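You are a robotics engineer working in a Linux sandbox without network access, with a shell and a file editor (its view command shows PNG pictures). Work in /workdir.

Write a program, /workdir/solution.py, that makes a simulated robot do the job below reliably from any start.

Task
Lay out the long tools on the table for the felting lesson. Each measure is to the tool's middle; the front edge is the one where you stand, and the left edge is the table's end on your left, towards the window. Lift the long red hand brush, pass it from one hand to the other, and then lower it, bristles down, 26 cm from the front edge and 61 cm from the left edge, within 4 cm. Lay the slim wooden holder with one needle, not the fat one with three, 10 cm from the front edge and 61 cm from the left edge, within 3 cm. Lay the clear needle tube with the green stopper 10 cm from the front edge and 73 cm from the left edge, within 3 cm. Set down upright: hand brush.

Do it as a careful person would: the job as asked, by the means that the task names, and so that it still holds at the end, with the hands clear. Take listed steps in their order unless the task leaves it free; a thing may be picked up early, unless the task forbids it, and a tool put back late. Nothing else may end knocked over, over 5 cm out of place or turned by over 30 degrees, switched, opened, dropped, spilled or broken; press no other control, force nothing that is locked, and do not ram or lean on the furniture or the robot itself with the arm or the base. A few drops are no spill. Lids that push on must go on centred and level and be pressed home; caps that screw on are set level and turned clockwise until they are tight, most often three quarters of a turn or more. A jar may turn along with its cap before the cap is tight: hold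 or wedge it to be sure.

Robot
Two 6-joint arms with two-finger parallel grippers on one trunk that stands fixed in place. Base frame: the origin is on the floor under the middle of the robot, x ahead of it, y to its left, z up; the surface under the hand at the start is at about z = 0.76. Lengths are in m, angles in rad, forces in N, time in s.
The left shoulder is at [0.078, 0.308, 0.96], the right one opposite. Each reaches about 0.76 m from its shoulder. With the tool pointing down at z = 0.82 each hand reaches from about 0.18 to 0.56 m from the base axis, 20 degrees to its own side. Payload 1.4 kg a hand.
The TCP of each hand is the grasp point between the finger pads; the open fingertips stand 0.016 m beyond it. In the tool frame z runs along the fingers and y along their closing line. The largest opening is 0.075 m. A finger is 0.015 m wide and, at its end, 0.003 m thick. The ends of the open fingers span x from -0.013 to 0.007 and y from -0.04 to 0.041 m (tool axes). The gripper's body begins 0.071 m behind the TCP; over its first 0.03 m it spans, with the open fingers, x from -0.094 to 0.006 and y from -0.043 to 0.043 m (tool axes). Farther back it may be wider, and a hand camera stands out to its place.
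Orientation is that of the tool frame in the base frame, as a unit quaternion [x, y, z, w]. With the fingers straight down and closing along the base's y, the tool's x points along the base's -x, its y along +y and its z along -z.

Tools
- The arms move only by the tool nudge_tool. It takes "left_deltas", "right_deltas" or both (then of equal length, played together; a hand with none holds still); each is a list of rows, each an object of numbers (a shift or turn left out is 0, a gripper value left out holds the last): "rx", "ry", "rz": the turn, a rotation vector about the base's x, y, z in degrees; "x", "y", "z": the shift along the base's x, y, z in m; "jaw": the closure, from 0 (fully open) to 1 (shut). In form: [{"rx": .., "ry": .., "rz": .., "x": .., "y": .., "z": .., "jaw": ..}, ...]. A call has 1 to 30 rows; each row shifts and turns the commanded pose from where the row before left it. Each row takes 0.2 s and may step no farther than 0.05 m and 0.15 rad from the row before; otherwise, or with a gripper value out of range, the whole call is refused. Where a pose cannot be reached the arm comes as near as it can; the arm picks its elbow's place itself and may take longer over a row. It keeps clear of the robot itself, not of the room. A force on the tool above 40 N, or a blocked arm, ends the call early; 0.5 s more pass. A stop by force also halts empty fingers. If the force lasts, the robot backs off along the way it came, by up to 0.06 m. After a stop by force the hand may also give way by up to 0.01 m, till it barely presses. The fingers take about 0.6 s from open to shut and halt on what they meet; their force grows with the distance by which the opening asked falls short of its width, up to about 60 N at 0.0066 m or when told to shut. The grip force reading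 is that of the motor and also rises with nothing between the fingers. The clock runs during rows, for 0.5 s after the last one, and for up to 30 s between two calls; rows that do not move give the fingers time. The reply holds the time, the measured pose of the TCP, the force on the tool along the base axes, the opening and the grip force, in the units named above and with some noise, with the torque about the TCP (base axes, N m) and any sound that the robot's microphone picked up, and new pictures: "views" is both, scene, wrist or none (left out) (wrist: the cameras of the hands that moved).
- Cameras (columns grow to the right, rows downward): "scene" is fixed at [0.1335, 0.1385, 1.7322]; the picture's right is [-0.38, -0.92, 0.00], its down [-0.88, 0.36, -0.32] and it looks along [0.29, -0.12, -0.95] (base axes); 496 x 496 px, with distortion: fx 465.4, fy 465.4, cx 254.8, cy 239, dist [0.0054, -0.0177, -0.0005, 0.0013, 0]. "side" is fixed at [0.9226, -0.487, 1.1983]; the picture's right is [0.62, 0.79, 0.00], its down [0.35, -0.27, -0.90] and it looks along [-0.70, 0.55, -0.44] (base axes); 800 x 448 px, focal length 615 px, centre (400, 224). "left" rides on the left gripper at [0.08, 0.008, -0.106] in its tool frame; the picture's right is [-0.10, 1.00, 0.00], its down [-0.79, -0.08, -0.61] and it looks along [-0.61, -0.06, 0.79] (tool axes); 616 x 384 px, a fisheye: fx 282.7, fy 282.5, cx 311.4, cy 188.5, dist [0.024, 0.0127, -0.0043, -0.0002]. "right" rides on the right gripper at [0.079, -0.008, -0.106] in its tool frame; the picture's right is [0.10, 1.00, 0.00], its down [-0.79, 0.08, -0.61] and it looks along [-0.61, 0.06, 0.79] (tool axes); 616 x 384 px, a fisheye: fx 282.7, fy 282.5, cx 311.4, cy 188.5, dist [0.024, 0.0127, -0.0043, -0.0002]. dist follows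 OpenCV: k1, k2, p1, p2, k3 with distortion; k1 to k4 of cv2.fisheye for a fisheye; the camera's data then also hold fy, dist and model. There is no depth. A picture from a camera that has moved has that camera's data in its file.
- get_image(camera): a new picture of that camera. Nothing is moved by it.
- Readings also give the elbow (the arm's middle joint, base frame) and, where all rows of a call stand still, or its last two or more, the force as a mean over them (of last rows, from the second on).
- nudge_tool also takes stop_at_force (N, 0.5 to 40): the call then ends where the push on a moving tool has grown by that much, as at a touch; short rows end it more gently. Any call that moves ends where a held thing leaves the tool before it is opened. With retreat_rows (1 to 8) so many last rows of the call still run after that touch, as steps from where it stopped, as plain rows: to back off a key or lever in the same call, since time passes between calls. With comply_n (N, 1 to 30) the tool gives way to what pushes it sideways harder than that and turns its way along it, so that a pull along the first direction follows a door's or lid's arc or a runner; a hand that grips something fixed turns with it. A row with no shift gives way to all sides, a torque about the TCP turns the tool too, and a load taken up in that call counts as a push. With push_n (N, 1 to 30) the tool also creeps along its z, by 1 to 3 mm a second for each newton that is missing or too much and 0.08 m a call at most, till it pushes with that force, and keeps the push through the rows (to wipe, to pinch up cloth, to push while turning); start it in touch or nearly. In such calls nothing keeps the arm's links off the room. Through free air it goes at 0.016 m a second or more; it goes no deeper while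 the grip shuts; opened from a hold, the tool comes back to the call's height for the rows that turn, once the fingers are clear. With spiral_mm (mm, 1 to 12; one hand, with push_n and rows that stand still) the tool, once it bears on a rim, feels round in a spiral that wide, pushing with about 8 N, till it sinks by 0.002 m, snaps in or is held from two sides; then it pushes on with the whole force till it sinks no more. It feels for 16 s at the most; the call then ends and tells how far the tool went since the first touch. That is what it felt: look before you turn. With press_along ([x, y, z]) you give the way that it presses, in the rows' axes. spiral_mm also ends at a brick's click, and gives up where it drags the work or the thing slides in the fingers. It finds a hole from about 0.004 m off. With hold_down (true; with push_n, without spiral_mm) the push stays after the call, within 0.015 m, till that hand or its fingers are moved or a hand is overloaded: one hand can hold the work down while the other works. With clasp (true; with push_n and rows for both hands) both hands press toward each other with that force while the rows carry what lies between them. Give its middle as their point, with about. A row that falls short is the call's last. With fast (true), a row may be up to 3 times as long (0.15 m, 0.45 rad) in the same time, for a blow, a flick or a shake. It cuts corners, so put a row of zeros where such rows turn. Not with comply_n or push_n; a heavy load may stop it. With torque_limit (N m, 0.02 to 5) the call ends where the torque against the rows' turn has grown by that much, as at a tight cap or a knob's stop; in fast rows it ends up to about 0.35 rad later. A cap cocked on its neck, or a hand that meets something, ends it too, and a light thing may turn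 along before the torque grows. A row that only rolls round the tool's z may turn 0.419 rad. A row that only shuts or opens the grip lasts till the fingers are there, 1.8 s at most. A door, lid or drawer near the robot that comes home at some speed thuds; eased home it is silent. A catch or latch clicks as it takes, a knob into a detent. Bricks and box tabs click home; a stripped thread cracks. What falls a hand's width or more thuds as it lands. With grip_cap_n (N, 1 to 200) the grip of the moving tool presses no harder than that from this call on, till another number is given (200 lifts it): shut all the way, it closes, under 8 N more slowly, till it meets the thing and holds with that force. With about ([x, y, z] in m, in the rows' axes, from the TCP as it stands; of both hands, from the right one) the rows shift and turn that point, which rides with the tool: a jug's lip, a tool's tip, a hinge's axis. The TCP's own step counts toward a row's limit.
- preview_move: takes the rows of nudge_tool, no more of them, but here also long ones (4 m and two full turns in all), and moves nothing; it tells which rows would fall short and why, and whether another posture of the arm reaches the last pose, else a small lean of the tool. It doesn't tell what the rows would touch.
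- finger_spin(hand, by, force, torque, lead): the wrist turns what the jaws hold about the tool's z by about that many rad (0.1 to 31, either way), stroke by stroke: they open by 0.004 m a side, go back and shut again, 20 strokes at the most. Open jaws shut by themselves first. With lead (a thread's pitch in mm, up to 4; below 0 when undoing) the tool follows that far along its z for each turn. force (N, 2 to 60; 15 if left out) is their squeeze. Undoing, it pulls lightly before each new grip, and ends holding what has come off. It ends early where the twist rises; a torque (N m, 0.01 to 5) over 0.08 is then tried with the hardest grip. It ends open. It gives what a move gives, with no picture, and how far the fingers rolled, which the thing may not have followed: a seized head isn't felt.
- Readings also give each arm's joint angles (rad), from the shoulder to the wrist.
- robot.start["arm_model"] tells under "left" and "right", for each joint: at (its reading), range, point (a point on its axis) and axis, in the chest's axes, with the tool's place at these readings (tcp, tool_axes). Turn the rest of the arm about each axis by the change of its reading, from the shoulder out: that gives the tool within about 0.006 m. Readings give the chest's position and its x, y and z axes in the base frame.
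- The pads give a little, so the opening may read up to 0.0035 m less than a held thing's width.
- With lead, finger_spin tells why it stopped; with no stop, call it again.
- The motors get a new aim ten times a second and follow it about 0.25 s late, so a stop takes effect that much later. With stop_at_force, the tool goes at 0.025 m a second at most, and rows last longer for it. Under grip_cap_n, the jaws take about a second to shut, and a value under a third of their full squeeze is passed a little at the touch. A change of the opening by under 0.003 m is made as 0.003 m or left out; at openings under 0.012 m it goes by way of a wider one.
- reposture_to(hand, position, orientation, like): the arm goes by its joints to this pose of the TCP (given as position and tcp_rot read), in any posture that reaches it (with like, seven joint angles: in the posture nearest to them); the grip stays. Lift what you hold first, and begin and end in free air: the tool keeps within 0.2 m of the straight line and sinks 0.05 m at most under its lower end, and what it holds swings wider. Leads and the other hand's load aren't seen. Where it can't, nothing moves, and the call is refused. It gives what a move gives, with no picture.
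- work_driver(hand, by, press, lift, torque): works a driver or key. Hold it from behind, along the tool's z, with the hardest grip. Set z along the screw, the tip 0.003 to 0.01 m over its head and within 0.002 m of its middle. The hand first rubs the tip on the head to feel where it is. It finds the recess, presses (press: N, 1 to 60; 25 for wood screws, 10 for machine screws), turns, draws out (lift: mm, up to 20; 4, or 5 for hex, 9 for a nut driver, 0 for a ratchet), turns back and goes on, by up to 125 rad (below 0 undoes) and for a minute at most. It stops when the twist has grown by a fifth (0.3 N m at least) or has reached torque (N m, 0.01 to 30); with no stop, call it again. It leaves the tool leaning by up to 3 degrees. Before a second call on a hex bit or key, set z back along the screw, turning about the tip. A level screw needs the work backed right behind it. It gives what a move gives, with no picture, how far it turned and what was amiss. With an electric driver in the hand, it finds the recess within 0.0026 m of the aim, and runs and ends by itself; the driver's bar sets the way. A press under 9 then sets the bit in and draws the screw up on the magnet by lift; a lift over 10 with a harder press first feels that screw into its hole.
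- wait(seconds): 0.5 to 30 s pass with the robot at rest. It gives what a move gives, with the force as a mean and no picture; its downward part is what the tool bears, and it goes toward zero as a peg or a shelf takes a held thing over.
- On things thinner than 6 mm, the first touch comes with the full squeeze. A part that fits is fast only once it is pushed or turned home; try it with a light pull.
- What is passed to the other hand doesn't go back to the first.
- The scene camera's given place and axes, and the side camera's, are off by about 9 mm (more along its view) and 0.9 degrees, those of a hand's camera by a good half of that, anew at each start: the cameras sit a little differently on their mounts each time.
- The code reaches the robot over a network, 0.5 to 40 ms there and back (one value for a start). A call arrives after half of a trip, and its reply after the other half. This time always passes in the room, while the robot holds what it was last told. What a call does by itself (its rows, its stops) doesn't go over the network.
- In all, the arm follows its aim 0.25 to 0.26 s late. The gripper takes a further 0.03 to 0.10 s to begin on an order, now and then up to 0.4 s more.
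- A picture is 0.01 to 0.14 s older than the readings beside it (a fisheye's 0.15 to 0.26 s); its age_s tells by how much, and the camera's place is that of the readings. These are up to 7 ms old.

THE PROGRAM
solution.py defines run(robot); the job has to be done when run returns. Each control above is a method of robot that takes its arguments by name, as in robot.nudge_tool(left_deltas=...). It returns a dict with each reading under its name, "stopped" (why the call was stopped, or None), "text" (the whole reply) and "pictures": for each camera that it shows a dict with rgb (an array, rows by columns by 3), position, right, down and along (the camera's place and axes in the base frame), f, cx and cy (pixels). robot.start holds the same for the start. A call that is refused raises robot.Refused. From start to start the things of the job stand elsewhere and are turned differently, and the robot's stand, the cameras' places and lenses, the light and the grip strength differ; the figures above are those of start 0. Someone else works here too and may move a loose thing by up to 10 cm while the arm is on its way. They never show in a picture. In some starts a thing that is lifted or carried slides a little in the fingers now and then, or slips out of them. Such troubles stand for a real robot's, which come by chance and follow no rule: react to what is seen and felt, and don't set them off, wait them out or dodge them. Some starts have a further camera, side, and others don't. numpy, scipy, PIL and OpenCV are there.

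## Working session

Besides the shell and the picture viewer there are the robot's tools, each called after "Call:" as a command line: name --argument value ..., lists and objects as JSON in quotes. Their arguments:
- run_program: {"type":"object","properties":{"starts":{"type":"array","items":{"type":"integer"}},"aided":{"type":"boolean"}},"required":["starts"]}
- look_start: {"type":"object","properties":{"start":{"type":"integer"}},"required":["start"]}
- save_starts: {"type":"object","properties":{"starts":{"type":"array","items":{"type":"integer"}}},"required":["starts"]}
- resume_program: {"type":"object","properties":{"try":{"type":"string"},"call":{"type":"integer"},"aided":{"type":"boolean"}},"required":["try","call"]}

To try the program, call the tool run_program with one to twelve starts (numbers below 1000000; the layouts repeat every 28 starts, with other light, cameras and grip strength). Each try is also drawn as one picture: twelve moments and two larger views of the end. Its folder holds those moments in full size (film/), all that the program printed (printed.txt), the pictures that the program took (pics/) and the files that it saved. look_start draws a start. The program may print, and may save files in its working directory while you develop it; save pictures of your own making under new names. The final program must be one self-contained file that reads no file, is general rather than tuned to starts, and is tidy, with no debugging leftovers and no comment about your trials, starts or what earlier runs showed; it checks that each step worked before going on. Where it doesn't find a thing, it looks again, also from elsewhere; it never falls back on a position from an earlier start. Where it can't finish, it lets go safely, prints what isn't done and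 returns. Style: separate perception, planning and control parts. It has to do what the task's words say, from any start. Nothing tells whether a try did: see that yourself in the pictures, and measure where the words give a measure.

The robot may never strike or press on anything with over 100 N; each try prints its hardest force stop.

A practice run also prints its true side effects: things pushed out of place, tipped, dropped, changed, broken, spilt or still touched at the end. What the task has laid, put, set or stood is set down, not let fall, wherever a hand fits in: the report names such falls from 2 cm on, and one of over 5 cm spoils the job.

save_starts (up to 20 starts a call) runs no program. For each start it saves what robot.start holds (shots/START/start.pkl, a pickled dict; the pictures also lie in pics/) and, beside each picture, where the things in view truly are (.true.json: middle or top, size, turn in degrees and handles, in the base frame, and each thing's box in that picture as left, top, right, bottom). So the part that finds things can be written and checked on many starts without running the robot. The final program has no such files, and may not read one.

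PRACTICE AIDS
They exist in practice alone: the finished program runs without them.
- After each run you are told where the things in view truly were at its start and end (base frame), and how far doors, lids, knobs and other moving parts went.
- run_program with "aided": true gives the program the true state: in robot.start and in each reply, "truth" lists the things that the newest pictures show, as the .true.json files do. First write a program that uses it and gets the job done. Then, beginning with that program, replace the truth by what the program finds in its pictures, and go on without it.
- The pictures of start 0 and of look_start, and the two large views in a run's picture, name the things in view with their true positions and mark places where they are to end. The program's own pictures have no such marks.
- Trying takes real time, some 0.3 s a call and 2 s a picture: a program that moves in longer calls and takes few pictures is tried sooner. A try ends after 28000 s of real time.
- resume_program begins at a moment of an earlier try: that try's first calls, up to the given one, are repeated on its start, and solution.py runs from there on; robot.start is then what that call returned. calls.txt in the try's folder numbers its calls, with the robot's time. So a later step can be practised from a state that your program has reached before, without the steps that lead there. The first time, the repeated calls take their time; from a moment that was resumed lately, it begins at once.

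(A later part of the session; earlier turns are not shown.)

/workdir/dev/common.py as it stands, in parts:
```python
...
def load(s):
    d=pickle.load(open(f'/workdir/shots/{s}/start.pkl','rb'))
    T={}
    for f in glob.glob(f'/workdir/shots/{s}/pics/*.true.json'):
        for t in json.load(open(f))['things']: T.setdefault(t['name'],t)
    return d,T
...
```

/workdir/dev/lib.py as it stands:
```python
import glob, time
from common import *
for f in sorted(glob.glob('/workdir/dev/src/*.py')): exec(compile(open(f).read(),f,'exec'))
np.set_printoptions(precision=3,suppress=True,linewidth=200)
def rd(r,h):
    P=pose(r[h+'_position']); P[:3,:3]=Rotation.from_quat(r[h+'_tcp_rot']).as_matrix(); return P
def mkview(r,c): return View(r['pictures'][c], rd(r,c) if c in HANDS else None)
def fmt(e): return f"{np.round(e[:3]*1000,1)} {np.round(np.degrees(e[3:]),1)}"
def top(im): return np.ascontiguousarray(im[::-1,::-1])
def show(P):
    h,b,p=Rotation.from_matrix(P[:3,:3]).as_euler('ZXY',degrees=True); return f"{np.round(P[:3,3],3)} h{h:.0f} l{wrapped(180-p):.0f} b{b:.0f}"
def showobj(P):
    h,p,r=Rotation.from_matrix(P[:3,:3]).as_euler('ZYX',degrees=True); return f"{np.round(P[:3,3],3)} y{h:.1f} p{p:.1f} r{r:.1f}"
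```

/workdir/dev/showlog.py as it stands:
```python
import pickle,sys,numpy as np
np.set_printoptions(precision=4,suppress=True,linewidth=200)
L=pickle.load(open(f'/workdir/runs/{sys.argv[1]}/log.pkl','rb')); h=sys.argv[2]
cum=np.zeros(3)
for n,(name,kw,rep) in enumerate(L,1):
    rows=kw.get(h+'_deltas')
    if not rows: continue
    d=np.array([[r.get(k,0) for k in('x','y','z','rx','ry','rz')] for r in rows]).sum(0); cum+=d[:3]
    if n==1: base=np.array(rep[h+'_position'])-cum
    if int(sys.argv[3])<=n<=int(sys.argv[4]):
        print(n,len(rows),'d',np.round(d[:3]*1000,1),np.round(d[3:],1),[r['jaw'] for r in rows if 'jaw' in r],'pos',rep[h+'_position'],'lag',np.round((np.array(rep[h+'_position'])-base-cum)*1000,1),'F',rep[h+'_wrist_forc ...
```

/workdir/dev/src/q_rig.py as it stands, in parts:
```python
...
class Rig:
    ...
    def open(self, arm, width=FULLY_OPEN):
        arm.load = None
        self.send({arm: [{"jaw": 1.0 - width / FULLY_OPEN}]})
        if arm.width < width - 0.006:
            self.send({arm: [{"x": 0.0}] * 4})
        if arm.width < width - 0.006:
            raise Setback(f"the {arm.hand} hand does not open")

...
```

```bash
cd /workdir; sed -n 1,200p runs/007_start15/dev.txt | cut -c1-220 | awk '{n=substr($0,2,3)+0; if (n>=20 && n<=62) print}'; python dev/showlog.py 007_start15 right 40 56 | cut -c1-250; ls runs/007_start15 runs/007_start15/film
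```

```text
[ 20   48.9]   lowered left [0.271 0.243 0.812] h54 l22 b0 [-0.3  0.5  0.2] [ 0.1  0.1 -0.3] lag [ 1.6 -0.1  1.7] [ 0.2 -0.3 -0.2] [-2.2, 1.8, 1.6]
[ 21   50.2]   shut left 0.0357 49.9 [0.075 0.    0.053] h-180 l22 b0
[ 21   50.2] HAND_OVER 
[ 23   62.6]   moved left [0.42  0.17  0.913] h-90 l22 b0 8mm 1.6deg w0.0357 
[ 24   68.5]   moved right [0.419 0.01  0.998] h90 l23 b0 4mm 0.7deg w0.075 
[ 26   69.5]   look left [0.418 0.178 0.907] h-89 l20 b-1 err [-0.2 -4.2  0.3] [-0.9 -2.8  0.7] (np.int64(142), 142) 
[ 26   69.5]   look right [0.421 0.008 1.   ] h89 l23 b0 err [ 2.4 -4.6 -4.2] [-1.9  0.2  0.4] (np.int64(137), 139) 
[ 26   69.5]   expected [0.417 0.105 0.851] y90.5 p-2.1 r0.9 grip [0.075 0.    0.053] h-180 l22 b0
[ 26   69.5]   measured [0.417 0.104 0.853] y90.6 p-0.7 r0.7 grip [ 0.074 -0.001  0.053] h180 l21 b-0 mid [0.417 0.104 0.892]  TRUE(26) [0.416 0.102 0.893] y91.0 t2 z[0.849, 0.936]
[ 27   72.1]   moved right [0.419 0.031 0.958] h91 l23 b1 6mm 0.7deg w0.075 
[ 29   73.0]   look left [0.418 0.178 0.907] h-89 l20 b-1 err [-0.3 -4.3  0.4] [-0.9 -2.8  0.7] (np.int64(142), 142) 
[ 29   73.0]   look right [0.419 0.03  0.964] h91 l23 b0 err [ 2.9 -4.9 -4.1] [-1.9  0.1  0.4] (np.int64(127), 129) 
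[ 29   73.0]   expected [0.417 0.104 0.853] y90.6 p-0.7 r0.7 grip [ 0.074 -0.001  0.053] h180 l21 b-0
[ 29   73.0]   measured [0.417 0.104 0.853] y90.6 p-0.7 r0.3 grip [ 0.074 -0.001  0.053] h180 l21 b-1 mid [0.417 0.103 0.892]  TRUE(29) [0.417 0.102 0.893] y91.0 t2 z[0.849, 0.936]
[ 33   78.5]   settled right [0.418 0.048 0.917] h91 l23 b0 [-0.9  0.4 -0.9] [-0.3  0.3 -0. ] lag [-0.4 -0.2 -1.5] [-0.3  0.4 -0.1]
[ 34   80.0]   shut right 0.0218 49.9 [-0.055  0.     0.064] h-0 l22 b0
[ 36   83.7]   moved left [0.413 0.212 0.992] h-90 l19 b-1 8mm 1.0deg w0.0748 
[ 38   84.6]   look left [0.412 0.209 0.983] h-89 l19 b-2 err [-0.6 -6.  -0.8] [-0.8 -2.9  0.5] (np.int64(137), 137) 
[ 38   84.6]   look right [0.417 0.045 0.914] h90 l21 b0 err [ 3.1 -5.2 -4.4] [-2.   0.1  0.4] (np.int64(145), 145) 
[ 38   84.6]   expected [0.416 0.099 0.85 ] y90.2 p0.6 r0.5 grip [-0.055  0.     0.064] h-0 l22 b0
[ 38   84.6]   measured [0.416 0.103 0.85 ] y90.2 p0.6 r0.2 grip [-0.059 -0.001  0.063] h0 l22 b0 mid [0.416 0.103 0.889]  TRUE(38) [0.415 0.102 0.889] y91.0 t1 z[0.849, 0.929]
[ 39   92.2]   moved left [0.27 0.46 1.  ] h-0 l2 b0 4mm 0.7deg w0.0748 
[ 39   92.2] SET_DOWN right
[ 40   95.8]   moved right [ 0.499 -0.014  0.863] h90 l22 b0 21mm 4.0deg w0.0217 SHORT
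[ 42   96.7]   look left [0.269 0.465 0.998] h-1 l3 b-1 err [ 1.3  3.8 -1.8] [ 1.  -3.4  0.4] (np.int64(135), 135) 
[ 42   96.7]   look right [ 0.489 -0.018  0.846] h90 l19 b2 err [-0.6 -2.5 -4.6] [-1.9  0.5  0.8] (np.int64(132), 132) 
[ 42   96.7]   expected [0.486 0.036 0.779] y89.8 p3.4 r2.1 grip [-0.059 -0.001  0.063] h0 l22 b0
[ 42   96.7]   measured [0.484 0.037 0.779] y89.7 p2.9 r4.2 grip [-0.059 -0.001  0.064] h0 l22 b-2 mid [0.487 0.039 0.818]  TRUE(42) [0.488 0.037 0.818] y90.0 t3 z[0.772, 0.863]
[ 44  100.6]   settled right [ 0.499 -0.014  0.841] h90 l22 b-2 [-0.2  1.  -1. ] [0.3 0.  0.1] lag [ -9.3  -6.4 -20.4] [-2.9  2.6 -0.2]
[ 49  104.3]   lowered right [ 0.499 -0.014  0.821] h90 l22 b-2 [ 1.3  0.5 11.8] [ 0.4 -0.7  0.1] lag [ -8.6  -6.3 -12.5] [-2.3  1.6 -0.1] [1.1, 0.9, -3.4]
[ 51  107.2]   moved right [ 0.498 -0.045  0.917] h90 l23 b-3 9mm 0.9deg w0.0617 
[ 54  109.0]   look left [0.269 0.465 0.998] h-0 l3 b-1 err [ 1.3  3.7 -1.7] [ 1.  -3.4  0.5] (np.int64(143), 144) 
[ 54  109.0]   look right [ 0.497 -0.043  0.913] h90 l23 b-3 err [-0.9 -1.5 -4.6] [-1.7  0.6  0.7] (np.int64(131), 134) 
[ 54  109.0]   find hand brush [0.529 0.058 0.776] y93.1 p0.0 r-88.5  TRUE(54) [0.49  0.055 0.778] y93.0 t90 z[0.76, 0.796]
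[ 54  109.0] PICK_UP right hand brush 
[ 55  113.6]   moved right [ 0.471 -0.024  0.871] h93 l15 b0 7mm 0.8deg w0.0748 
[ 56  114.5]   look right [ 0.475 -0.027  0.879] h93 l16 b-1 err [ 1.7 -4.1 -2.4] [-1.7  0.4  0.6] (np.int64(144), 145) 
[ 56  114.5]   find hand brush [0.529 0.06  0.784] y93.2 p1.0 r-95.0  TRUE(56) [0.49  0.055 0.778] y93.0 t90 z[0.76, 0.796]
[ 57  116.7]   moved right [ 0.461 -0.022  0.872] h93 l14 b-6 4mm 1.0deg w0.0748 
[ 58  117.6]   look right [ 0.46  -0.022  0.867] h94 l14 b-5 err [ 1.8 -4.1 -3.2] [-1.8  0.5  0.5] (np.int64(139), 141) 
[ 58  117.6]   find hand brush [0.529 0.059 0.778] y93.1 p1.6 r-88.0  TRUE(58) [0.49  0.055 0.778] y93.0 t90 z[0.76, 0.796]
[ 59  119.7]   moved right [ 0.472 -0.02   0.875] h93 l13 b1 5mm 0.4deg w0.0748 
[ 60  120.7]   look right [ 0.47  -0.016  0.88 ] h93 l13 b0 err [ 0.1 -2.  -2.8] [-1.8  0.4  0.8] (np.int64(133), 135) 
[ 60  120.7]   find hand brush [0.529 0.057 0.784] y93.1 p2.2 r-91.3  TRUE(60) [0.49  0.055 0.778] y93.0 t90 z[0.76, 0.796]
[ 61  122.8]   moved right [ 0.469 -0.012  0.834] h93 l13 b-3 3mm 0.7deg w0.0748 
[ 62  123.7]   look right [ 0.47  -0.015  0.831] h93 l12 b-2 err [ 1.8 -4.4 -2.8] [-1.8  0.5  0.6] (np.int64(144), 146) 
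[ 62  123.7]   find hand brush [0.53  0.058 0.784] y92.6 p2.9 r-90.5  TRUE(62) [0.49  0.055 0.778] y93.0 t90 z[0.76, 0.796]
40 15 d [ 82.7 -61.7 -53.5] [-0.6 -0.3 -1.1] [] pos [0.4897, -0.0158, 0.8502] lag [ -3.6  -9.3 -17. ] F [9.0, 5.7, -1.4] w 0.0217 49.8 95.8 [] 
41 2 d [0. 0. 0.] [0. 0. 0.] [] pos [0.4897, -0.0159, 0.8502] lag [ -3.6  -9.4 -17. ] F [6.7, 4.3, -2.1] w 0.0217 50.0 96.7 [] 
43 5 d [10.   4.  -4.6] [ 2.9 -4.2 -0. ] [] pos [0.4981, -0.0117, 0.8438] lag [ -5.2  -9.1 -18.8] F [7.8, 4.6, -3.1] w 0.0217 50.4 99.8 [] 
44 1 d [ 1.6 -0.2  1.8] [-0.2 -0.5 -0.2] [] pos [0.4995, -0.0109, 0.8446] lag [ -5.4  -8.1 -19.8] F [8.1, 4.5, -2.3] w 0.0217 50.2 100.6 [] 
45 2 d [  0.2  -1.  -12. ] [-0.3 -0.  -0.1] [] pos [0.4989, -0.0118, 0.8349] lag [ -6.3  -8.  -17.4] F [6.0, 3.9, -2.0] w 0.0217 49.8 101.5 [] 
46 1 d [ 0.3 -0.  -3. ] [-0.1  0.  -0. ] [] pos [0.4992, -0.0123, 0.8335] lag [ -6.3  -8.5 -15.8] F [3.4, 1.7, -2.7] w 0.0217 50.4 102.2 [] 
47 1 d [ 0.2  0.2 -3. ] [-0.   0.1 -0. ] [] pos [0.4997, -0.0127, 0.8336] lag [ -6.   -9.  -12.7] F [2.9, 2.4, -2.3] w 0.0217 50.3 102.9 [] 
48 1 d [ 0.   0.3 -3. ] [-0.1  0.2 -0. ] [] pos [0.4999, -0.012, 0.8333] lag [ -5.8  -8.6 -10. ] F [-5.6, -2.8, -2.0] w 0.0217 49.6 103.6 [] 
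49 1 d [0. 0. 6.] [0. 0. 0.] [] pos [0.501, -0.0114, 0.8374] lag [ -4.7  -8.  -11.9] F [1.1, 0.9, -3.4] w 0.0217 49.6 104.3 [] 
50 1 d [0 0 0] [0 0 0] [0.17333333333333334] pos [0.5032, -0.0077, 0.8393] lag [ -2.5  -4.3 -10. ] F [-1.3, 0.4, -0.6] w 0.0617 0.1 105.4 [] 
51 6 d [-10.6 -37.7  72.2] [-1.4  1.1  0. ] [] pos [0.4974, -0.0416, 0.9134] lag [ 2.3 -0.5 -8.1] F [5.0, 3.7, -0.4] w 0.0617 0.1 107.2 [] 
52 1 d [0 0 0] [0 0 0] [0.0] pos [0.4976, -0.0418, 0.9179] lag [ 2.5 -0.7 -3.6] F [8.2, 3.9, 2.3] w 0.0748 0.1 108.1 [] 
53 2 d [0. 0. 0.] [0. 0. 0.] [] pos [0.4975, -0.0418, 0.9178] lag [ 2.4 -0.7 -3.7] F [5.4, 2.8, 0.9] w 0.0748 0.1 109.0 [] 
55 5 d [-27.2  20.3 -46.9] [-8.2  2.9  3.2] [] pos [0.4729, -0.0229, 0.8817] lag [ 5.  -2.1  7.1] F [-9.2, -7.0, -2.2] w 0.0748 0.1 113.6 [] 
56 2 d [0. 0. 0.] [0. 0. 0.] [] pos [0.4728, -0.0228, 0.8814] lag [ 4.9 -2.   6.8] F [-5.5, -4.3, -0.8] w 0.0748 0.2 114.5 [] 
runs/007_start15:
calls.txt
dev.txt
film
film.png
log.pkl
look009.pkl
look012.pkl
look014.pkl
look026.pkl
look029.pkl
look038.pkl
look042.pkl
look054.pkl
look056.pkl
look058.pkl
look060.pkl
look062.pkl
look074.pkl
look094.pkl
look096.pkl
look098.pkl
look112.pkl
look128.pkl
look130.pkl
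look132.pkl
look149.pkl
look151.pkl
look153.pkl
look166.pkl
look185.pkl
look187.pkl
look189.pkl
look200.pkl
look213.pkl
look215.pkl
look217.pkl
look235.pkl
look238.pkl
look240.pkl
map.pkl
pics
printed.txt
solution.py

runs/007_start15/film:
00_0s.png
01_28s.png
02_57s.png
03_80s.png
04_104s.png
05_131s.png
06_156s.png
07_183s.png
08_224s.png
09_268s.png
10_307s.png
11_369s.png
```

View /workdir/runs/007_start15/film/04_104s.png

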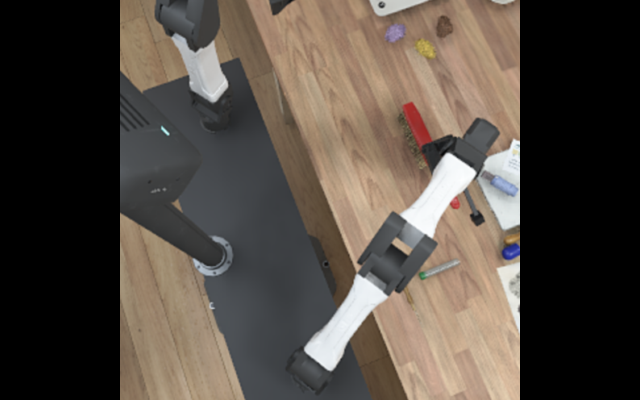

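```bash
cd /workdir; sed -n 38,58p runs/007_start15/calls.txt | cut -c1-200; ls runs/007_start15/pics | head -40
```

```text
38 86.1 s get_image
39 92.2 s nudge_tool
40 95.8 s nudge_tool
41 96.7 s nudge_tool
42 98.1 s get_image
43 99.8 s nudge_tool
44 100.6 s nudge_tool
45 101.5 s nudge_tool
46 102.2 s nudge_tool
47 102.9 s nudge_tool
48 103.6 s nudge_tool
49 104.3 s nudge_tool
50 105.4 s nudge_tool
51 107.2 s nudge_tool
52 108.1 s nudge_tool
53 109.0 s nudge_tool
54 110.4 s get_image
55 113.6 s nudge_tool
56 114.5 s nudge_tool
57 116.7 s nudge_tool
58 117.6 s nudge_tool
000_left.json
000_left.png
000_right.json
000_right.png
000_scene.json
000_scene.png
000_side.json
000_side.png
002_left.json
002_left.png
002_right.json
002_right.png
003_scene.json
003_scene.png
005_left.json
005_left.png
005_right.json
005_right.png
008_left.json
008_left.png
008_right.json
008_right.png
009_left.json
009_left.png
009_right.json
009_right.png
011_scene.json
011_scene.png
015_left.json
015_left.png
018_left.json
018_left.png
033_left.json
033_left.png
033_right.json
033_right.png
034_scene.json
034_scene.png
036_left.json
036_left.png
```

```bash
cd /workdir; cat > solution.py <<'EOF'
import pickle, numpy as np
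def run(robot):
    L=pickle.load(open('/workdir/runs/007_start15/log.pkl','rb'))
    def tr(tag,rep):
        r=robot.get_image(camera='scene')
        for t in r['truth']:
            if t['name']=='hand brush': print(tag,rep.get('right_position'),rep.get('right_width'),{k:v for k,v in t.items() if k in('centre','yaw','tilt','foot_top_z','axes','rot','quat')})
        return r
    r=tr('start',robot.start)
    print([t for t in r['truth'] if t['name']=='hand brush'])
    for n in range(45,51):
        name,kw,_=L[n-1]
        rep=getattr(robot,name)(**kw); tr(n,rep)
    rep=robot.wait(seconds=1.0); tr('wait',rep)
    for i,row in enumerate(L[50][1]['right_deltas']):
        rep=robot.nudge_tool(right_deltas=[row],views='wrist'); tr(('back',i,{k:round(v,4) for k,v in row.items()}),rep)
EOF
```

```text
(no output)
```

Call:
resume_program --try "007_start15" --call 44 --aided true

```text
start 15: the program ran to its end; ended at 111 s after 27 calls; force stops 0; side effects: brush tipped; picture: runs/008_start15/film.png
truly, at the start (base frame, m): hand brush middle [0.313, 0.306, 0.799], turned -125.0 degrees; craft table top [0.73, -0.1, 0.76], turned -90.0 degrees; slim wooden needle holder middle [0.33, -0.21, 0.766], turned 0.0 degrees; spare needle tube middle [0.426, -0.201, 0.769], turned -90.0 degrees; needle tube stopper middle [0.38, -0.201, 0.769], turned -90.0 degrees; needle peg middle [0.329, -0.254, 0.766], turned 0.0 degrees; spare felting needle middle [0.428, -0.199, 0.764], turned -90.0 degrees; spare felting needle middle [0.428, -0.201, 0.765], turned -89.0 degrees; punch cap middle [0.589, -0.227, 0.775], turned -85.0 degrees; wooden holder handle middle [0.613, -0.199, 0.773], turned -90.0 degrees; clear needle guard middle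 [0.618, -0.045, 0.786], slid to -0.0 (shut 0.0, open 0.022); guard lock collar middle [0.626, -0.055, 0.786], turned to -0.0 degrees (shut 0.0, open 60.0); seven-needle felting punch middle [0.644, -0.081, 0.786], turned 36.0 degrees; wooden three-needle holder middle [0.645, -0.199, 0.773], turned -90.0 degrees; yellow wool tuft middle [0.621, 0.33, 0.769]; lilac wool tuft middle [0.567, 0.4, 0.771]
truly, at the end (base frame, m): hand brush middle [0.428, 0.059, 0.79], turned 89.0 degrees; craft table top [0.73, -0.1, 0.76], turned -90.0 degrees; slim wooden needle holder middle [0.33, -0.21, 0.766], turned 0.0 degrees; spare needle tube middle [0.426, -0.201, 0.769], turned -90.0 degrees; clear needle guard middle [0.618, -0.045, 0.786], slid to -0.0 (shut 0.0, open 0.022); guard lock collar middle [0.626, -0.055, 0.786], turned to -0.0 degrees (shut 0.0, open 60.0); punch needle middle [0.638, -0.063, 0.785], turned 36.0 degrees; seven-needle felting punch middle [0.644, -0.081, 0.786], turned 36.0 degrees; spare felting needle middle [0.428, -0.199, 0.764], turned -90.0 degrees; spare felting needle middle [0.428, -0.201, 0.765], turned -89.0 degrees; wooden holder handle middle [0.613, -0.199, 0.773], turned -90.0 degrees; felting pad middle [0.683, -0.084, 0.766]; needle tube stopper middle [0.38, -0.201, 0.769], turned -90.0 degrees; punch cap middle [0.589, -0.227, 0.775], turned -85.0 degrees; wooden three-needle holder middle [0.645, -0.199, 0.773], turned -90.0 degrees; holder needle middle [0.68, -0.198, 0.778], turned -90.0 degrees
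truly, parts that move: clear needle guard slides from 0 (shut) to 22 (open) mm: -0 at the start, -0 to -0 on the way, -0 at the end; guard lock collar turns from 0 (shut) to 60 (open) degrees: -0 at the start, -0 to -0 on the way, -0 at the end; kitchen scale tare button slides from 0 (shut) to 2 (open) mm: -0 at the start, -0 to -0 on the way, -0 at the end
start [0.4995, -0.0109, 0.8447] 0.0217 {'centre': [0.501, 0.049, 0.815], 'yaw': 90.0, 'tilt': 2, 'foot_top_z': [0.773, 0.856]}
[{'name': 'hand brush', 'centre': [0.501, 0.049, 0.815], 'size': [0.284, 0.036, 0.078], 'yaw': 90.0, 'tilt': 2, 'foot_top_z': [0.773, 0.856], 'handles': [[0.5, -0.037, 0.838]]}]
45 [0.4991, -0.0122, 0.8343] 0.0217 {'centre': [0.5, 0.047, 0.804], 'yaw': 90.0, 'tilt': 2, 'foot_top_z': [0.763, 0.846]}
46 [0.5001, -0.0129, 0.8328] 0.0217 {'centre': [0.502, 0.046, 0.803], 'yaw': 90.0, 'tilt': 2, 'foot_top_z': [0.762, 0.844]}
47 [0.5006, -0.0127, 0.8327] 0.0217 {'centre': [0.502, 0.047, 0.803], 'yaw': 90.0, 'tilt': 3, 'foot_top_z': [0.762, 0.845]}
48 [0.5015, -0.0122, 0.8343] 0.0217 {'centre': [0.503, 0.047, 0.805], 'yaw': 90.0, 'tilt': 3, 'foot_top_z': [0.764, 0.847]}
49 [0.5021, -0.0114, 0.8382] 0.0217 {'centre': [0.504, 0.048, 0.809], 'yaw': 90.0, 'tilt': 3, 'foot_top_z': [0.767, 0.851]}
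50 [0.5053, -0.0079, 0.8435] 0.0617 {'centre': [0.428, 0.059, 0.79], 'yaw': 89.0, 'tilt': 177, 'foot_top_z': [0.743, 0.838]}
wait [0.5053, -0.0078, 0.8436] 0.0617 {'centre': [0.428, 0.059, 0.79], 'yaw': 89.0, 'tilt': 177, 'foot_top_z': [0.743, 0.838]}
('back', 0, {'x': -0.0021, 'y': -0.005, 'z': 0.0077, 'rx': -0.339, 'ry': 0.2926, 'rz': 0.002}) [0.5043, -0.0093, 0.8505] 0.0617 {'centre': [0.428, 0.059, 0.79], 'yaw': 89.0, 'tilt': 177, 'foot_top_z': [0.743, 0.838]}
('back', 1, {'x': -0.0043, 'y': -0.0101, 'z': 0.0154, 'rx': -0.6787, 'ry': 0.5847, 'rz': 0.0091}) [0.502, -0.0182, 0.868] 0.0617 {'centre': [0.428, 0.059, 0.79], 'yaw': 89.0, 'tilt': 177, 'foot_top_z': [0.743, 0.838]}
('back', 2, {'x': -0.0021, 'y': -0.005, 'z': 0.0077, 'rx': -0.3398, 'ry': 0.2921, 'rz': 0.0071}) [0.4984, -0.023, 0.8728] 0.0617 {'centre': [0.428, 0.059, 0.79], 'yaw': 89.0, 'tilt': 177, 'foot_top_z': [0.743, 0.838]}
('back', 3, {'x': -0.0005, 'y': -0.0044, 'z': 0.0103, 'rx': -0.0043, 'ry': -0.0129, 'rz': -0.0002}) [0.4966, -0.0296, 0.8806] 0.0617 {'centre': [0.428, 0.059, 0.79], 'yaw': 89.0, 'tilt': 177, 'foot_top_z': [0.743, 0.838]}
('back', 4, {'x': -0.001, 'y': -0.0088, 'z': 0.0207, 'rx': -0.0085, 'ry': -0.0257, 'rz': -0.0005}) [0.4955, -0.0378, 0.9027] 0.0617 {'centre': [0.428, 0.059, 0.79], 'yaw': 89.0, 'tilt': 177, 'foot_top_z': [0.743, 0.838]}
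('back', 5, {'x': -0.0005, 'y': -0.0044, 'z': 0.0103, 'rx': -0.0043, 'ry': -0.0129, 'rz': -0.0002}) [0.4958, -0.0423, 0.9145] 0.0617 {'centre': [0.428, 0.059, 0.79], 'yaw': 89.0, 'tilt': 177, 'foot_top_z': [0.743, 0.838]}
```

```bash
cd /workdir; for r in 007_start3 007_start17; do echo == $r; grep -E "SET_DOWN|PICK_UP|lowered" runs/$r/dev.txt | cut -c1-200; done; python - <<'EOF'
import pickle,numpy as np
L=pickle.load(open('/workdir/runs/007_start15/log.pkl','rb'))
for n in range(40,52): print(n,L[n-1][2].get('right_joint angles'))
EOF
```

```text
== 007_start3
[  9   26.1] PICK_UP right hand brush 
[ 22   49.8]   lowered right [0.353 0.057 0.824] h69 l22 b0 [ 0.1  0.8 -0.8] [ 0.  -0.1  0.2] lag [0.5 2.1 6.6] [ 0.5 -0.3  0.1] [-0.7, -0.1, 1.2]
[ 38   82.5] SET_DOWN left
[ 50   95.8]   lowered left [0.502 0.174 0.811] h-90 l25 b0 [ 1.7 -1.3  2.2] [-0.5 -0.4 -0.1] lag [1.  1.8 1.9] [ 0.9 -0.3 -0.1] [-4.2, 0.0, 0.5]
[ 55  100.7] PICK_UP left slim needle holder 
[ 66  121.0]   lowered left [ 0.33  -0.167  0.777] h-91 l17 b0 [ 0.8 -1.3  0.5] [-0.3 -0.1  0. ] lag [ 3.4 -1.7  7.5] [-0.6 -0.   0.3] [6.5, -8.9, 1.8]
[ 67  123.5] SET_DOWN left
[ 77  139.7]   lowered left [0.339 0.098 0.779] h-0 l17 b0 [ 0.2 -0.4 -1.2] [ 0.  -0.2  0.3] lag [ 1.7 -1.3  4.7] [-0.1 -0.7  0.3] [0.1, -0.4, 1.8]
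[ 82  144.8] PICK_UP right needle tube 
[ 93  166.6]   lowered right [ 0.417 -0.152  0.777] h0 l10 b0 [ 1.   2.  -0.1] [ 0.2 -0.2  0.3] lag [1.9 1.4 6.6] [ 0.3 -0.7  0.3] [1.5, 0.5, 3.5]
[ 94  169.3] SET_DOWN right
[102  179.7]   lowered right [ 0.338 -0.022  0.778] h-0 l10 b0 [-0.   0.5 -0.7] [-0.  -0.2 -0.1] lag [1.5 1.7 5.7] [ 0.4 -0.5  0. ] [-0.5, 0.1, 1.7]
== 007_start17
[  9   25.0] PICK_UP left hand brush 
[ 21   49.8]   lowered left [0.519 0.127 0.813] h79 l10 b0 [-0.7 -0.1 -1.1] [-0.   0.6 -0. ] lag [ 0.4 -2.1  3.8] [-0.1 -0.2  0. ] [-3.3, 1.2, 0.4]
[ 22   51.2] SET_DOWN left
[ 41   79.5]   lowered left [0.421 0.148 0.81 ] h-60 l10 b1 [-0.8 -0.1  1.6] [0.1 0.2 0.1] lag [-5.3  2.8 -3.6] [0.8 1.2 0.2] [-1.1, 0.8, -0.8]
[ 46   84.1] PICK_UP left hand brush 
[ 62  104.5]   lowered left [0.419 0.147 0.812] h-60 l29 b0 [-0.6  0.   0.7] [-0.1  0.3 -0.3] lag [-0.  -0.2  1.7] [-0.1 -0.2 -0.2] [-2.8, 0.1, 1.3]
[ 81  141.4] SET_DOWN right
[ 93  155.4]   lowered right [ 0.549 -0.063  0.819] h90 l28 b0 [-1.   0.2  3.8] [ 0.2 -0.   0.1] lag [ -6.9  -9.4 -21.5] [-2.7  2.1 -0.5] [-0.3, -0.6, -3.7]
[ 98  159.8] PICK_UP right slim needle holder 
[110  185.9]   lowered right [ 0.377 -0.264  0.777] h-91 l10 b0 [ 0.3  0.2 -0.6] [-0.   0.1  0. ] lag [1.1 0.3 2.3] [-0.3 -0.2  0.2] [-1.8, -1.2, 1.9]
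[111  188.9] SET_DOWN right
[126  208.5]   lowered right [ 0.385 -0.007  0.778] h-0 l10 b0 [ 0.8  0.5 -1.2] [ 0.  -0.1 -0. ] lag [0.1 0.3 4. ] [ 0.2 -0.4 -0.1] [-3.3, -2.1, 2.4]
[131  213.3] PICK_UP right needle tube 
[142  233.2]   lowered right [ 0.464 -0.249  0.777] h-0 l10 b0 [-1.  -0.9 -1. ] [-0.1  0.3  0.2] lag [-0.4  0.   3. ] [ 0.1 -0.4  0.1] [-3.3, 0.5, 1.2]
[143  236.3] SET_DOWN right
[151  247.1]   lowered right [ 0.383 -0.127  0.778] h-0 l10 b0 [1.1 1.  0. ] [ 0.1 -0.2  0. ] lag [1.4 0.7 2.8] [ 0.1 -0.6 -0.3] [2.8, 1.3, 0.3]
40 [0.55, 1.023, 0.0, 0.799, 1.145, 1.253, -0.969]
41 [0.55, 1.023, 0.0, 0.799, 1.145, 1.253, -0.969]
42 None
43 [0.546, 0.956, 0.0, 0.962, 0.967, 1.243, -0.972]
44 [0.546, 0.953, 0.0, 0.965, 0.958, 1.243, -0.97]
45 [0.545, 0.953, 0.0, 1.005, 0.916, 1.244, -0.97]
46 [0.546, 0.953, 0.0, 1.011, 0.911, 1.251, -0.97]
47 [0.545, 0.953, 0.0, 1.011, 0.911, 1.251, -0.97]
48 [0.546, 0.955, 0.0, 1.011, 0.908, 1.251, -0.97]
49 [0.546, 0.953, 0.0, 0.997, 0.918, 1.251, -0.97]
50 [0.545, 0.953, 0.0, 0.991, 0.908, 1.237, -0.97]
51 [0.496, 0.833, 0.0, 0.911, 1.136, 1.234, -1.019]
```

```bash
cd /workdir; cat > solution.py <<'EOF'
import pickle, numpy as np
def run(robot):
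    def tr(tag,rep):
        r=robot.get_image(camera='scene')
        t=[t for t in r['truth'] if t['name']=='hand brush'][0]
        print(tag,rep.get('right_position'),rep.get('right_wrist_force'),rep['right_moment'],rep.get('right_width'),rep['right_joint angles'][1:5],t['centre'],t['tilt'],t['foot_top_z'])
    tr('d12',robot.nudge_tool(right_deltas=[{'z':-0.006}]*2))
    for i in range(8):
        tr('d3',robot.nudge_tool(right_deltas=[{'z':-0.003}]))
    tr('cage',robot.nudge_tool(right_deltas=[{'jaw':1-0.0267/0.075}]))
    tr('wait',robot.wait(seconds=0.5))
    tr('open',robot.nudge_tool(right_deltas=[{'jaw':1-0.06/0.075}]))
    tr('up',robot.nudge_tool(right_deltas=[{'z':0.01}]*4))
EOF
```

```text
(no output)
```

Call:
resume_program --try "007_start15" --call 44 --aided true

```text
start 15: the program ran to its end; ended at 112 s after 26 calls; force stops 0; side effects: none; picture: runs/009_start15/film.png
truly, at the start (base frame, m): hand brush middle [0.313, 0.306, 0.799], turned -125.0 degrees; craft table top [0.73, -0.1, 0.76], turned -90.0 degrees; slim wooden needle holder middle [0.33, -0.21, 0.766], turned 0.0 degrees; spare needle tube middle [0.426, -0.201, 0.769], turned -90.0 degrees; needle tube stopper middle [0.38, -0.201, 0.769], turned -90.0 degrees; needle peg middle [0.329, -0.254, 0.766], turned 0.0 degrees; spare felting needle middle [0.428, -0.199, 0.764], turned -90.0 degrees; spare felting needle middle [0.428, -0.201, 0.765], turned -89.0 degrees; punch cap middle [0.589, -0.227, 0.775], turned -85.0 degrees; wooden holder handle middle [0.613, -0.199, 0.773], turned -90.0 degrees; clear needle guard middle [0.618, -0.045, 0.786], slid to -0.0 (shut 0.0, open 0.022); guard lock collar middle [0.626, -0.055, 0.786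], turned to -0.0 degrees (shut 0.0, open 60.0); seven-needle felting punch middle [0.644, -0.081, 0.786], turned 36.0 degrees; wooden three-needle holder middle [0.645, -0.199, 0.773], turned -90.0 degrees; yellow wool tuft middle [0.621, 0.33, 0.769]; lilac wool tuft middle [0.567, 0.4, 0.771]
truly, at the end (base frame, m): hand brush middle [0.509, 0.05, 0.799], turned 89.0 degrees; craft table top [0.73, -0.1, 0.76], turned -90.0 degrees; slim wooden needle holder middle [0.33, -0.21, 0.766], turned 0.0 degrees; spare needle tube middle [0.426, -0.201, 0.769], turned -90.0 degrees; clear needle guard middle [0.618, -0.045, 0.786], slid to -0.0 (shut 0.0, open 0.022); guard lock collar middle [0.626, -0.055, 0.786], turned to -0.0 degrees (shut 0.0, open 60.0); punch needle middle [0.629, -0.07, 0.786], turned 36.0 degrees; punch needle middle [0.635, -0.065, 0.786], turned 36.0 degrees; punch needle middle [0.636, -0.064, 0.791], turned 36.0 degrees; seven-needle felting punch middle [0.644, -0.081, 0.786], turned 36.0 degrees; felting pad middle [0.683, -0.084, 0.766]; spare felting needle middle [0.428, -0.199, 0.764], turned -90.0 degrees; wooden holder handle middle [0.613, -0.199, 0.773], turned -90.0 degrees; square shade card middle [0.724, -0.038, 0.772], its own corners [[0.661, -0.036, 0.772], [0.726, -0.1, 0.772], [0.786, -0.04, 0.772], [0.721, 0.024, 0.772]], 100% lying open; spare felting needle middle [0.428, -0.201, 0.765], turned -89.0 degrees; punch cap middle [0.589, -0.227, 0.775], turned -85.0 degrees
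truly, parts that move: clear needle guard slides from 0 (shut) to 22 (open) mm: -0 at the start, -0 to -0 on the way, -0 at the end; guard lock collar turns from 0 (shut) to 60 (open) degrees: -0 at the start, -0 to -0 on the way, -0 at the end
d12 [0.4997, -0.0108, 0.8364] [4.1, 3.0, -2.1] [-0.23, 0.05, 0.04] 0.0217 [0.955, 0.0, 0.998, 0.92] [0.501, 0.049, 0.807] 2 [0.765, 0.849]
d3 [0.4992, -0.0116, 0.8326] [-3.7, -0.7, -2.5] [-0.23, -0.01, 0.02] 0.0217 [0.955, 0.0, 1.011, 0.909] [0.501, 0.048, 0.804] 2 [0.762, 0.846]
d3 [0.5005, -0.0107, 0.8328] [0.2, 0.8, -2.3] [-0.22, 0.02, -0.01] 0.0217 [0.955, 0.0, 1.011, 0.901] [0.502, 0.049, 0.804] 3 [0.761, 0.846]
d3 [0.501, -0.0106, 0.8315] [2.8, 1.8, -2.2] [-0.29, 0.08, 0.0] 0.0217 [0.955, 0.0, 1.018, 0.892] [0.503, 0.049, 0.803] 3 [0.76, 0.845]
d3 [0.5008, -0.0105, 0.8288] [3.5, 1.2, -1.4] [-0.21, 0.05, 0.01] 0.0217 [0.955, 0.0, 1.028, 0.881] [0.503, 0.049, 0.8] 3 [0.757, 0.843]
d3 [0.5023, -0.0103, 0.828] [6.7, 3.9, -1.2] [-0.27, 0.1, 0.05] 0.0217 [0.955, 0.0, 1.031, 0.869] [0.504, 0.049, 0.799] 3 [0.756, 0.843]
d3 [0.5031, -0.0102, 0.8273] [0.4, 0.1, -0.1] [-0.18, 0.0, 0.0] 0.0217 [0.953, 0.0, 1.04, 0.857] [0.506, 0.049, 0.799] 4 [0.755, 0.843]
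d3 [0.5032, -0.0101, 0.8272] [6.1, 3.5, 1.8] [-0.19, 0.08, 0.01] 0.0217 [0.953, 0.0, 1.04, 0.855] [0.506, 0.049, 0.799] 4 [0.755, 0.843]
d3 [0.5041, -0.0099, 0.827] [6.2, 3.2, 2.4] [-0.21, 0.08, 0.01] 0.0217 [0.953, 0.0, 1.042, 0.852] [0.507, 0.049, 0.799] 4 [0.755, 0.844]
cage [0.5073, -0.0062, 0.8271] [4.3, 2.9, 0.1] [-0.11, 0.04, -0.05] 0.0267 [0.953, 0.0, 1.047, 0.827] [0.509, 0.05, 0.799] 0 [0.76, 0.838]
wait [0.5073, -0.0062, 0.827] [3.6, 2.6, 0.3] [-0.08, 0.06, -0.02] 0.0267 [0.953, 0.0, 1.047, 0.827] [0.509, 0.05, 0.799] 0 [0.76, 0.838]
open [0.5073, -0.0062, 0.8256] [4.0, 2.4, -0.2] [-0.08, -0.02, 0.0] 0.0596 [0.953, 0.0, 1.052, 0.819] [0.509, 0.05, 0.799] 0 [0.76, 0.838]
up [0.507, -0.0061, 0.8576] [0.5, -0.1, -3.5] [0.03, -0.13, 0.0] 0.0596 [0.935, 0.0, 0.955, 0.941] [0.509, 0.05, 0.799] 0 [0.76, 0.838]
```

```bash
cd /workdir; cat > solution.py <<'EOF'
import pickle, numpy as np
def run(robot):
    L=pickle.load(open('/workdir/runs/007_start15/log.pkl','rb'))
    def tr(tag,rep):
        r=robot.get_image(camera='scene')
        t=[t for t in r['truth'] if t['name']=='hand brush'][0]
        print(tag,rep.get('right_position'),rep.get('right_width'),t['centre'],t['tilt'],t['foot_top_z'])
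    for n in range(45,50):
        name,kw,_=L[n-1]
        rep=getattr(robot,name)(**kw)
    tr('before',rep)
    tr('cage',robot.nudge_tool(right_deltas=[{'jaw':1-0.0267/0.075}]))
    tr('open',robot.nudge_tool(right_deltas=[{'jaw':1-0.06/0.075}]))
    tr('up',robot.nudge_tool(right_deltas=[{'z':0.01}]*4))
EOF
```

```text
(no output)
```

Call:
resume_program --try "007_start15" --call 44 --aided true

```text
start 15: the program ran to its end; ended at 108 s after 12 calls; force stops 0; side effects: brush tipped; picture: runs/010_start15/film.png
truly, at the start (base frame, m): hand brush middle [0.313, 0.306, 0.799], turned -125.0 degrees; craft table top [0.73, -0.1, 0.76], turned -90.0 degrees; slim wooden needle holder middle [0.33, -0.21, 0.766], turned 0.0 degrees; spare needle tube middle [0.426, -0.201, 0.769], turned -90.0 degrees; needle tube stopper middle [0.38, -0.201, 0.769], turned -90.0 degrees; needle peg middle [0.329, -0.254, 0.766], turned 0.0 degrees; spare felting needle middle [0.428, -0.199, 0.764], turned -90.0 degrees; spare felting needle middle [0.428, -0.201, 0.765], turned -89.0 degrees; punch cap middle [0.589, -0.227, 0.775], turned -85.0 degrees; wooden holder handle middle [0.613, -0.199, 0.773], turned -90.0 degrees; clear needle guard middle [0.618, -0.045, 0.786], slid to -0.0 (shut 0.0, open 0.022); guard lock collar middle [0.626, -0.055, 0.786], turned to -0.0 degrees (shut 0.0, open 60.0); seven-needle felting punch middle [0.644, -0.081, 0.786], turned 36.0 degrees; wooden three-needle holder middle [0.645, -0.199, 0.773], turned -90.0 degrees; yellow wool tuft middle [0.621, 0.33, 0.769]; lilac wool tuft middle [0.567, 0.4, 0.771]
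truly, at the end (base frame, m): hand brush middle [0.447, 0.047, 0.79], turned 96.0 degrees; craft table top [0.73, -0.1, 0.76], turned -90.0 degrees; slim wooden needle holder middle [0.33, -0.21, 0.766], turned 0.0 degrees; spare needle tube middle [0.426, -0.201, 0.769], turned -90.0 degrees; clear needle guard middle [0.618, -0.045, 0.786], slid to -0.0 (shut 0.0, open 0.022); guard lock collar middle [0.626, -0.055, 0.786], turned to -0.0 degrees (shut 0.0, open 60.0); punch needle middle [0.629, -0.07, 0.786], turned 36.0 degrees; punch needle middle [0.636, -0.064, 0.791], turned 36.0 degrees; punch needle middle [0.635, -0.065, 0.786], turned 36.0 degrees; punch needle middle [0.631, -0.068, 0.781], turned 36.0 degrees; punch needle middle [0.638, -0.063, 0.785], turned 36.0 degrees; punch needle middle [0.636, -0.065, 0.78], turned 36.0 degrees; seven-needle felting punch middle [0.644, -0.081, 0.786], turned 36.0 degrees; felting pad middle [0.683, -0.084, 0.766]; square shade card middle [0.724, -0.038, 0.772], its own corners [[0.661, -0.036, 0.772], [0.726, -0.1, 0.772], [0.786, -0.04, 0.772], [0.721, 0.024, 0.772]], 100% lying open; wooden holder handle middle [0.613, -0.199, 0.773], turned -90.0 degrees
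truly, parts that move: clear needle guard slides from 0 (shut) to 22 (open) mm: -0 at the start, -0 to -0 on the way, -0 at the end; guard lock collar turns from 0 (shut) to 60 (open) degrees: -0 at the start, -0 to -0 on the way, -0 at the end
before [0.501, -0.0112, 0.8371] 0.0217 [0.503, 0.048, 0.807] 3 [0.766, 0.849]
cage [0.5075, -0.0057, 0.8437] 0.0267 [0.447, 0.047, 0.79] 177 [0.743, 0.838]
open [0.5073, -0.0054, 0.8438] 0.0596 [0.447, 0.047, 0.79] 177 [0.743, 0.838]
up [0.5077, -0.005, 0.8825] 0.0596 [0.447, 0.047, 0.79] 177 [0.743, 0.838]
```

```bash
cd /workdir; cat runs/007_start2/dev.txt | cut -c1-200 | awk '{n=substr($0,2,3)+0; if (n>=36 && n<=60) print}' | head -50; python - <<'EOF'
import pickle,numpy as np
L=pickle.load(open('/workdir/runs/007_start2/log.pkl','rb'))
for n in range(37,len(L)+1):
    name,kw,r=L[n-1]
    for h in('left','right'):
        if kw.get(h+'_deltas'): print(n,h,len(kw[h+'_deltas']),r[h+'_position'],r[h+'_joint angles'],r[h+'_wrist_force'],r['stopped'])
EOF
cat dev/t14.py
```

```text
[ 37   75.1]   look left [0.48  0.075 0.958] h-91 l31 b-0 err [ 2.   7.  -5.4] [2.1 2.3 0.2] (np.int64(146), 153) 
[ 37   75.1]   look right [ 0.476 -0.081  0.904] h89 l27 b1 err [-2.9  3.   1.5] [ 2.  -0.9 -1.4] (np.int64(128), 128) 
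[ 37   75.1]   expected [ 0.476 -0.008  0.852] y-90.7 p-2.2 r-1.3 grip [ 0.075 -0.     0.048] h180 l29 b0
[ 37   75.1]   measured [ 0.474 -0.01   0.852] y-90.4 p-2.5 r-1.8 grip [0.073 0.    0.049] h180 l29 b-1 mid [ 0.476 -0.008  0.891]  TRUE(37) [ 0.475 -0.009  0.892] y-91.0 t3 z[0.848, 0.936]
[ 38   78.4]   settled left [0.477 0.048 0.913] h-90 l32 b-2 [0.1 0.7 0.6] [ 0.2  0.2 -0. ] lag [0.8 1.5 5.9] [ 0.2 -0.5  0.1]
[ 39   80.0]   shut left 0.0218 56.3 [-0.055  0.     0.064] h-0 l29 b0
[ 41   82.8]   moved right [ 0.469 -0.125  0.983] h90 l28 b1 9mm 1.1deg w0.0746 
[ 43   83.8]   look left [0.477 0.051 0.909] h-90 l30 b-2 err [ 2.3  7.8 -5.4] [2.3 2.2 0.2] (np.int64(158), 162) 
[ 43   83.8]   look right [ 0.468 -0.123  0.975] h89 l27 b2 err [-2.6  3.5  1.3] [ 2.  -1.1 -1.5] (np.int64(147), 149) 
[ 43   83.8]   expected [ 0.475 -0.005  0.847] y-90.2 p-1.4 r-1.7 grip [-0.055  0.     0.064] h-0 l29 b0
[ 43   83.8]   measured [ 0.475 -0.     0.849] y-90.3 p1.2 r-1.9 grip [-0.053  0.     0.059] h0 l32 b0 mid [ 0.476 -0.001  0.888]  TRUE(43) [ 0.475 -0.007  0.889] y-90.0 t2 z[0.847, 0.931]
[ 44   91.5]   moved right [ 0.27 -0.4   1.  ] h-0 l2 b0 2mm 0.5deg w0.0746 
[ 44   91.5] SET_DOWN left
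[ 45   95.3]   moved left [0.59  0.102 0.859] h-80 l32 b0 12mm 2.5deg w0.0218 
[ 47   96.3]   look left [0.578 0.104 0.849] h-80 l29 b-1 err [-4.7  4.7 -7. ] [ 1.9  2.7 -0.1] (np.int64(138), 142) 
[ 47   96.3]   look right [ 0.273 -0.401  0.997] h0 l3 b0 err [ 2.7  1.8 -2.3] [ 0.7 -3.4 -1.6] (np.int64(125), 127) 
[ 47   96.3]   expected [0.585 0.055 0.787] y-80.1 p2.4 r-1.2 grip [-0.053  0.     0.059] h0 l32 b0
[ 47   96.3]   measured [0.586 0.05  0.788] y-80.0 p0.7 r-0.4 grip [-0.056  0.     0.06 ] h0 l30 b-1 mid [0.587 0.05  0.827]  TRUE(47) [0.587 0.047 0.827] y-80.0 t1 z[0.788, 0.866]
[ 51  101.7] STOPPED stopped in row 2 (left hand): the force on the tool passed its limit at 40 N (the readings are from after the stop); the commanded pose is now the measured one
[ 51  101.7] TEXT ['stops so far: 1, the hardest at 40 N', 'stopped in row 2 (left hand): the force on the tool passed its limit at 40 N (the readings are from after the stop); the commanded pose is n
[ 51  101.7] RAISE Setback a move was stopped: stopped in row 2 (left hand): the force on the tool passed its limit at 40 N (the readings are from after the stop); the commanded pose is now the measur
[ 51  101.7] LET_GO
[ 52  102.7] TEXT ['stops so far: 1, the hardest at 40 N']
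[ 52  102.7] SET_DOWN left
[ 53  105.1] STOPPED stopped in row 10 (left hand): the force on the tool passed its limit at 40 N (the readings are from after the stop); the commanded pose is now the measured one
[ 53  105.1] TEXT ['stops so far: 2, the hardest at 40 N', 'stopped in row 10 (left hand): the force on the tool passed its limit at 40 N (the readings are from after the stop); the commanded pose is 
[ 53  105.1] RAISE Setback a move was stopped: stopped in row 10 (left hand): the force on the tool passed its limit at 40 N (the readings are from after the stop); the commanded pose is now the measu
[ 53  105.1] LET_GO
[ 54  105.8] TEXT ['stops so far: 2, the hardest at 40 N']
[ 54  105.8] SET_DOWN left
[ 55  108.8] STOPPED stopped in row 11 (left hand): the force on the tool passed its limit at 40 N (the readings are from after the stop); the commanded pose is now the measured one
[ 55  108.8] TEXT ['stops so far: 3, the hardest at 40 N', 'stopped in row 11 (left hand): the force on the tool passed its limit at 40 N (the readings are from after the stop); the commanded pose is 
[ 55  108.8] RAISE Setback a move was stopped: stopped in row 11 (left hand): the force on the tool passed its limit at 40 N (the readings are from after the stop); the commanded pose is now the measu
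[ 55  108.8] Traceback (most recent call last):
38 left 6 [0.4745, 0.0416, 0.9191] [0.456, 0.695, 0.0, 1.154, 1.012, 1.051, -1.054] [-1.3, 1.3, 1.5] None
39 left 3 [0.4745, 0.0413, 0.9165] [0.457, 0.695, 0.0, 1.164, 1.0, 1.051, -1.052] [2.1, -0.5, 2.1] None
40 right 1 [0.4798, -0.0819, 0.902] [0.41, 0.757, 0.0, 1.084, 1.148, 1.145, -1.134] [0.5, 0.7, -0.8] None
41 right 7 [0.4708, -0.1272, 0.9732] [0.326, 0.696, 0.0, 0.901, 1.445, 1.14, -1.22] [-6.8, -0.9, -4.1] None
42 left 2 [0.4749, 0.0436, 0.9148] [0.457, 0.695, 0.0, 1.168, 1.002, 1.065, -1.052] [0.1, 0.4, -0.6] None
42 right 2 [0.471, -0.1269, 0.9737] [0.326, 0.696, 0.0, 0.899, 1.447, 1.14, -1.218] [-0.9, 0.9, -2.0] None
44 right 28 [0.2701, -0.4029, 0.999] [-0.377, 0.005, 0.0, 1.745, 1.389, 1.576, -0.412] [-1.3, 2.2, -1.3] None
45 left 16 [0.5824, 0.0997, 0.856] [0.29, 1.138, 0.0, 0.592, 1.124, 1.096, -1.038] [6.1, -1.1, -0.4] None
46 left 2 [0.5823, 0.0997, 0.8558] [0.29, 1.138, 0.0, 0.592, 1.124, 1.096, -1.038] [1.8, -0.6, 0.1] None
46 right 2 [0.2701, -0.403, 0.9991] [-0.377, 0.005, 0.0, 1.745, 1.389, 1.576, -0.41] [-1.4, 0.4, -0.9] None
48 left 3 [0.5952, 0.0988, 0.8472] [0.284, 1.211, 0.0, 0.485, 1.133, 1.094, -1.04] [-14.2, 2.4, -0.1] None
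49 left 1 [0.5922, 0.1039, 0.8404] [0.276, 1.225, 0.0, 0.48, 1.15, 1.089, -1.04] [-11.1, 2.7, -0.5] None
50 left 2 [0.5914, 0.1019, 0.8376] [0.279, 1.251, 0.0, 0.438, 1.175, 1.086, -1.045] [-12.4, 4.1, 0.2] None
51 left 2 [0.5807, 0.1048, 0.8237] [0.278, 1.251, 0.0, 0.489, 1.176, 1.075, -1.045] [13.1, -2.2, 1.6] stopped in row 2 (left hand): the force on the tool passed its limit at 40 N (the readings are from after the stop); the commanded pose is now the measured one
52 right 1 [0.2703, -0.4028, 0.9991] [-0.375, 0.005, 0.0, 1.745, 1.389, 1.574, -0.412] [-0.1, 0.2, -0.4] None
53 left 17 [0.5769, 0.1159, 0.8848] [0.272, 1.155, 0.0, 0.428, 1.3, 1.119, -1.049] [-7.4, 1.5, -0.6] stopped in row 10 (left hand): the force on the tool passed its limit at 40 N (the readings are from after the stop); the commanded pose is now the measured one
54 right 1 [0.2704, -0.4027, 0.9991] [-0.375, 0.005, 0.0, 1.745, 1.389, 1.574, -0.412] [0.0, 0.5, 0.2] None
55 left 15 [0.5789, 0.1238, 0.9225] [0.269, 1.082, 0.0, 0.428, 1.321, 1.155, -1.056] [1.0, 0.2, -3.7] stopped in row 11 (left hand): the force on the tool passed its limit at 40 N (the readings are from after the stop); the commanded pose is now the measured one
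from lib import *
for s in range(28):
    d,T=load(s); c=T['craft table']['top']; C=pose((c[0]-0.49,c[1]+0.76,0.76))
    b=T['hand brush']; places={BRUSH:pose((*b['centre'][:2],0.76),b['yaw']),HOLDER:pose(T['slim wooden needle holder']['centre'],-90),TUBE:pose(T['spare needle tube']['centre'],0)}
    arms=[Arm(d,h) for h in HANDS]; P=Planner(C,places); t=time.time()
    p=P.plan_handover([arms,arms[::-1]])
    if p is None: print(s,'NONE'); continue
    p.taker.load,p.taker.grip=BRUSH,p.taker_grip; r=P.plan_rest(p.taker,P.rests_at_spot(BRUSH))
    print(s,p.giver.hand,'head' if p.giver_grip[0,3]>0 else 'handle',show(places[BRUSH]@p.giver_grip),'meet',showobj(p.meeting),'rest',show(r@p.taker_grip),round(r[0,3]-C[0,3],3),round(time.time()-t,1))
    places[BRUSH]=r
    for tool in (HOLDER,TUBE):
        t=time.time(); a,g=P.plan_move(arms,tool,P.rests_at_spot(tool)); a.load,a.grip=tool,g; r=P.plan_rest(a,P.rests_at_spot(tool)); a.read=places[tool]@g
        if s<6 or s in(11,26): print('     ',tool.name,a.hand,show(places[tool]@g),'->',show(r@g),showobj(r),P.plan_lift(a,r),round(time.time()-t,1))
        places[tool]=r
for st in STANDS: print([np.round(a.kinematics.room([p]),2) for a,p in zip(arms,st)])
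```

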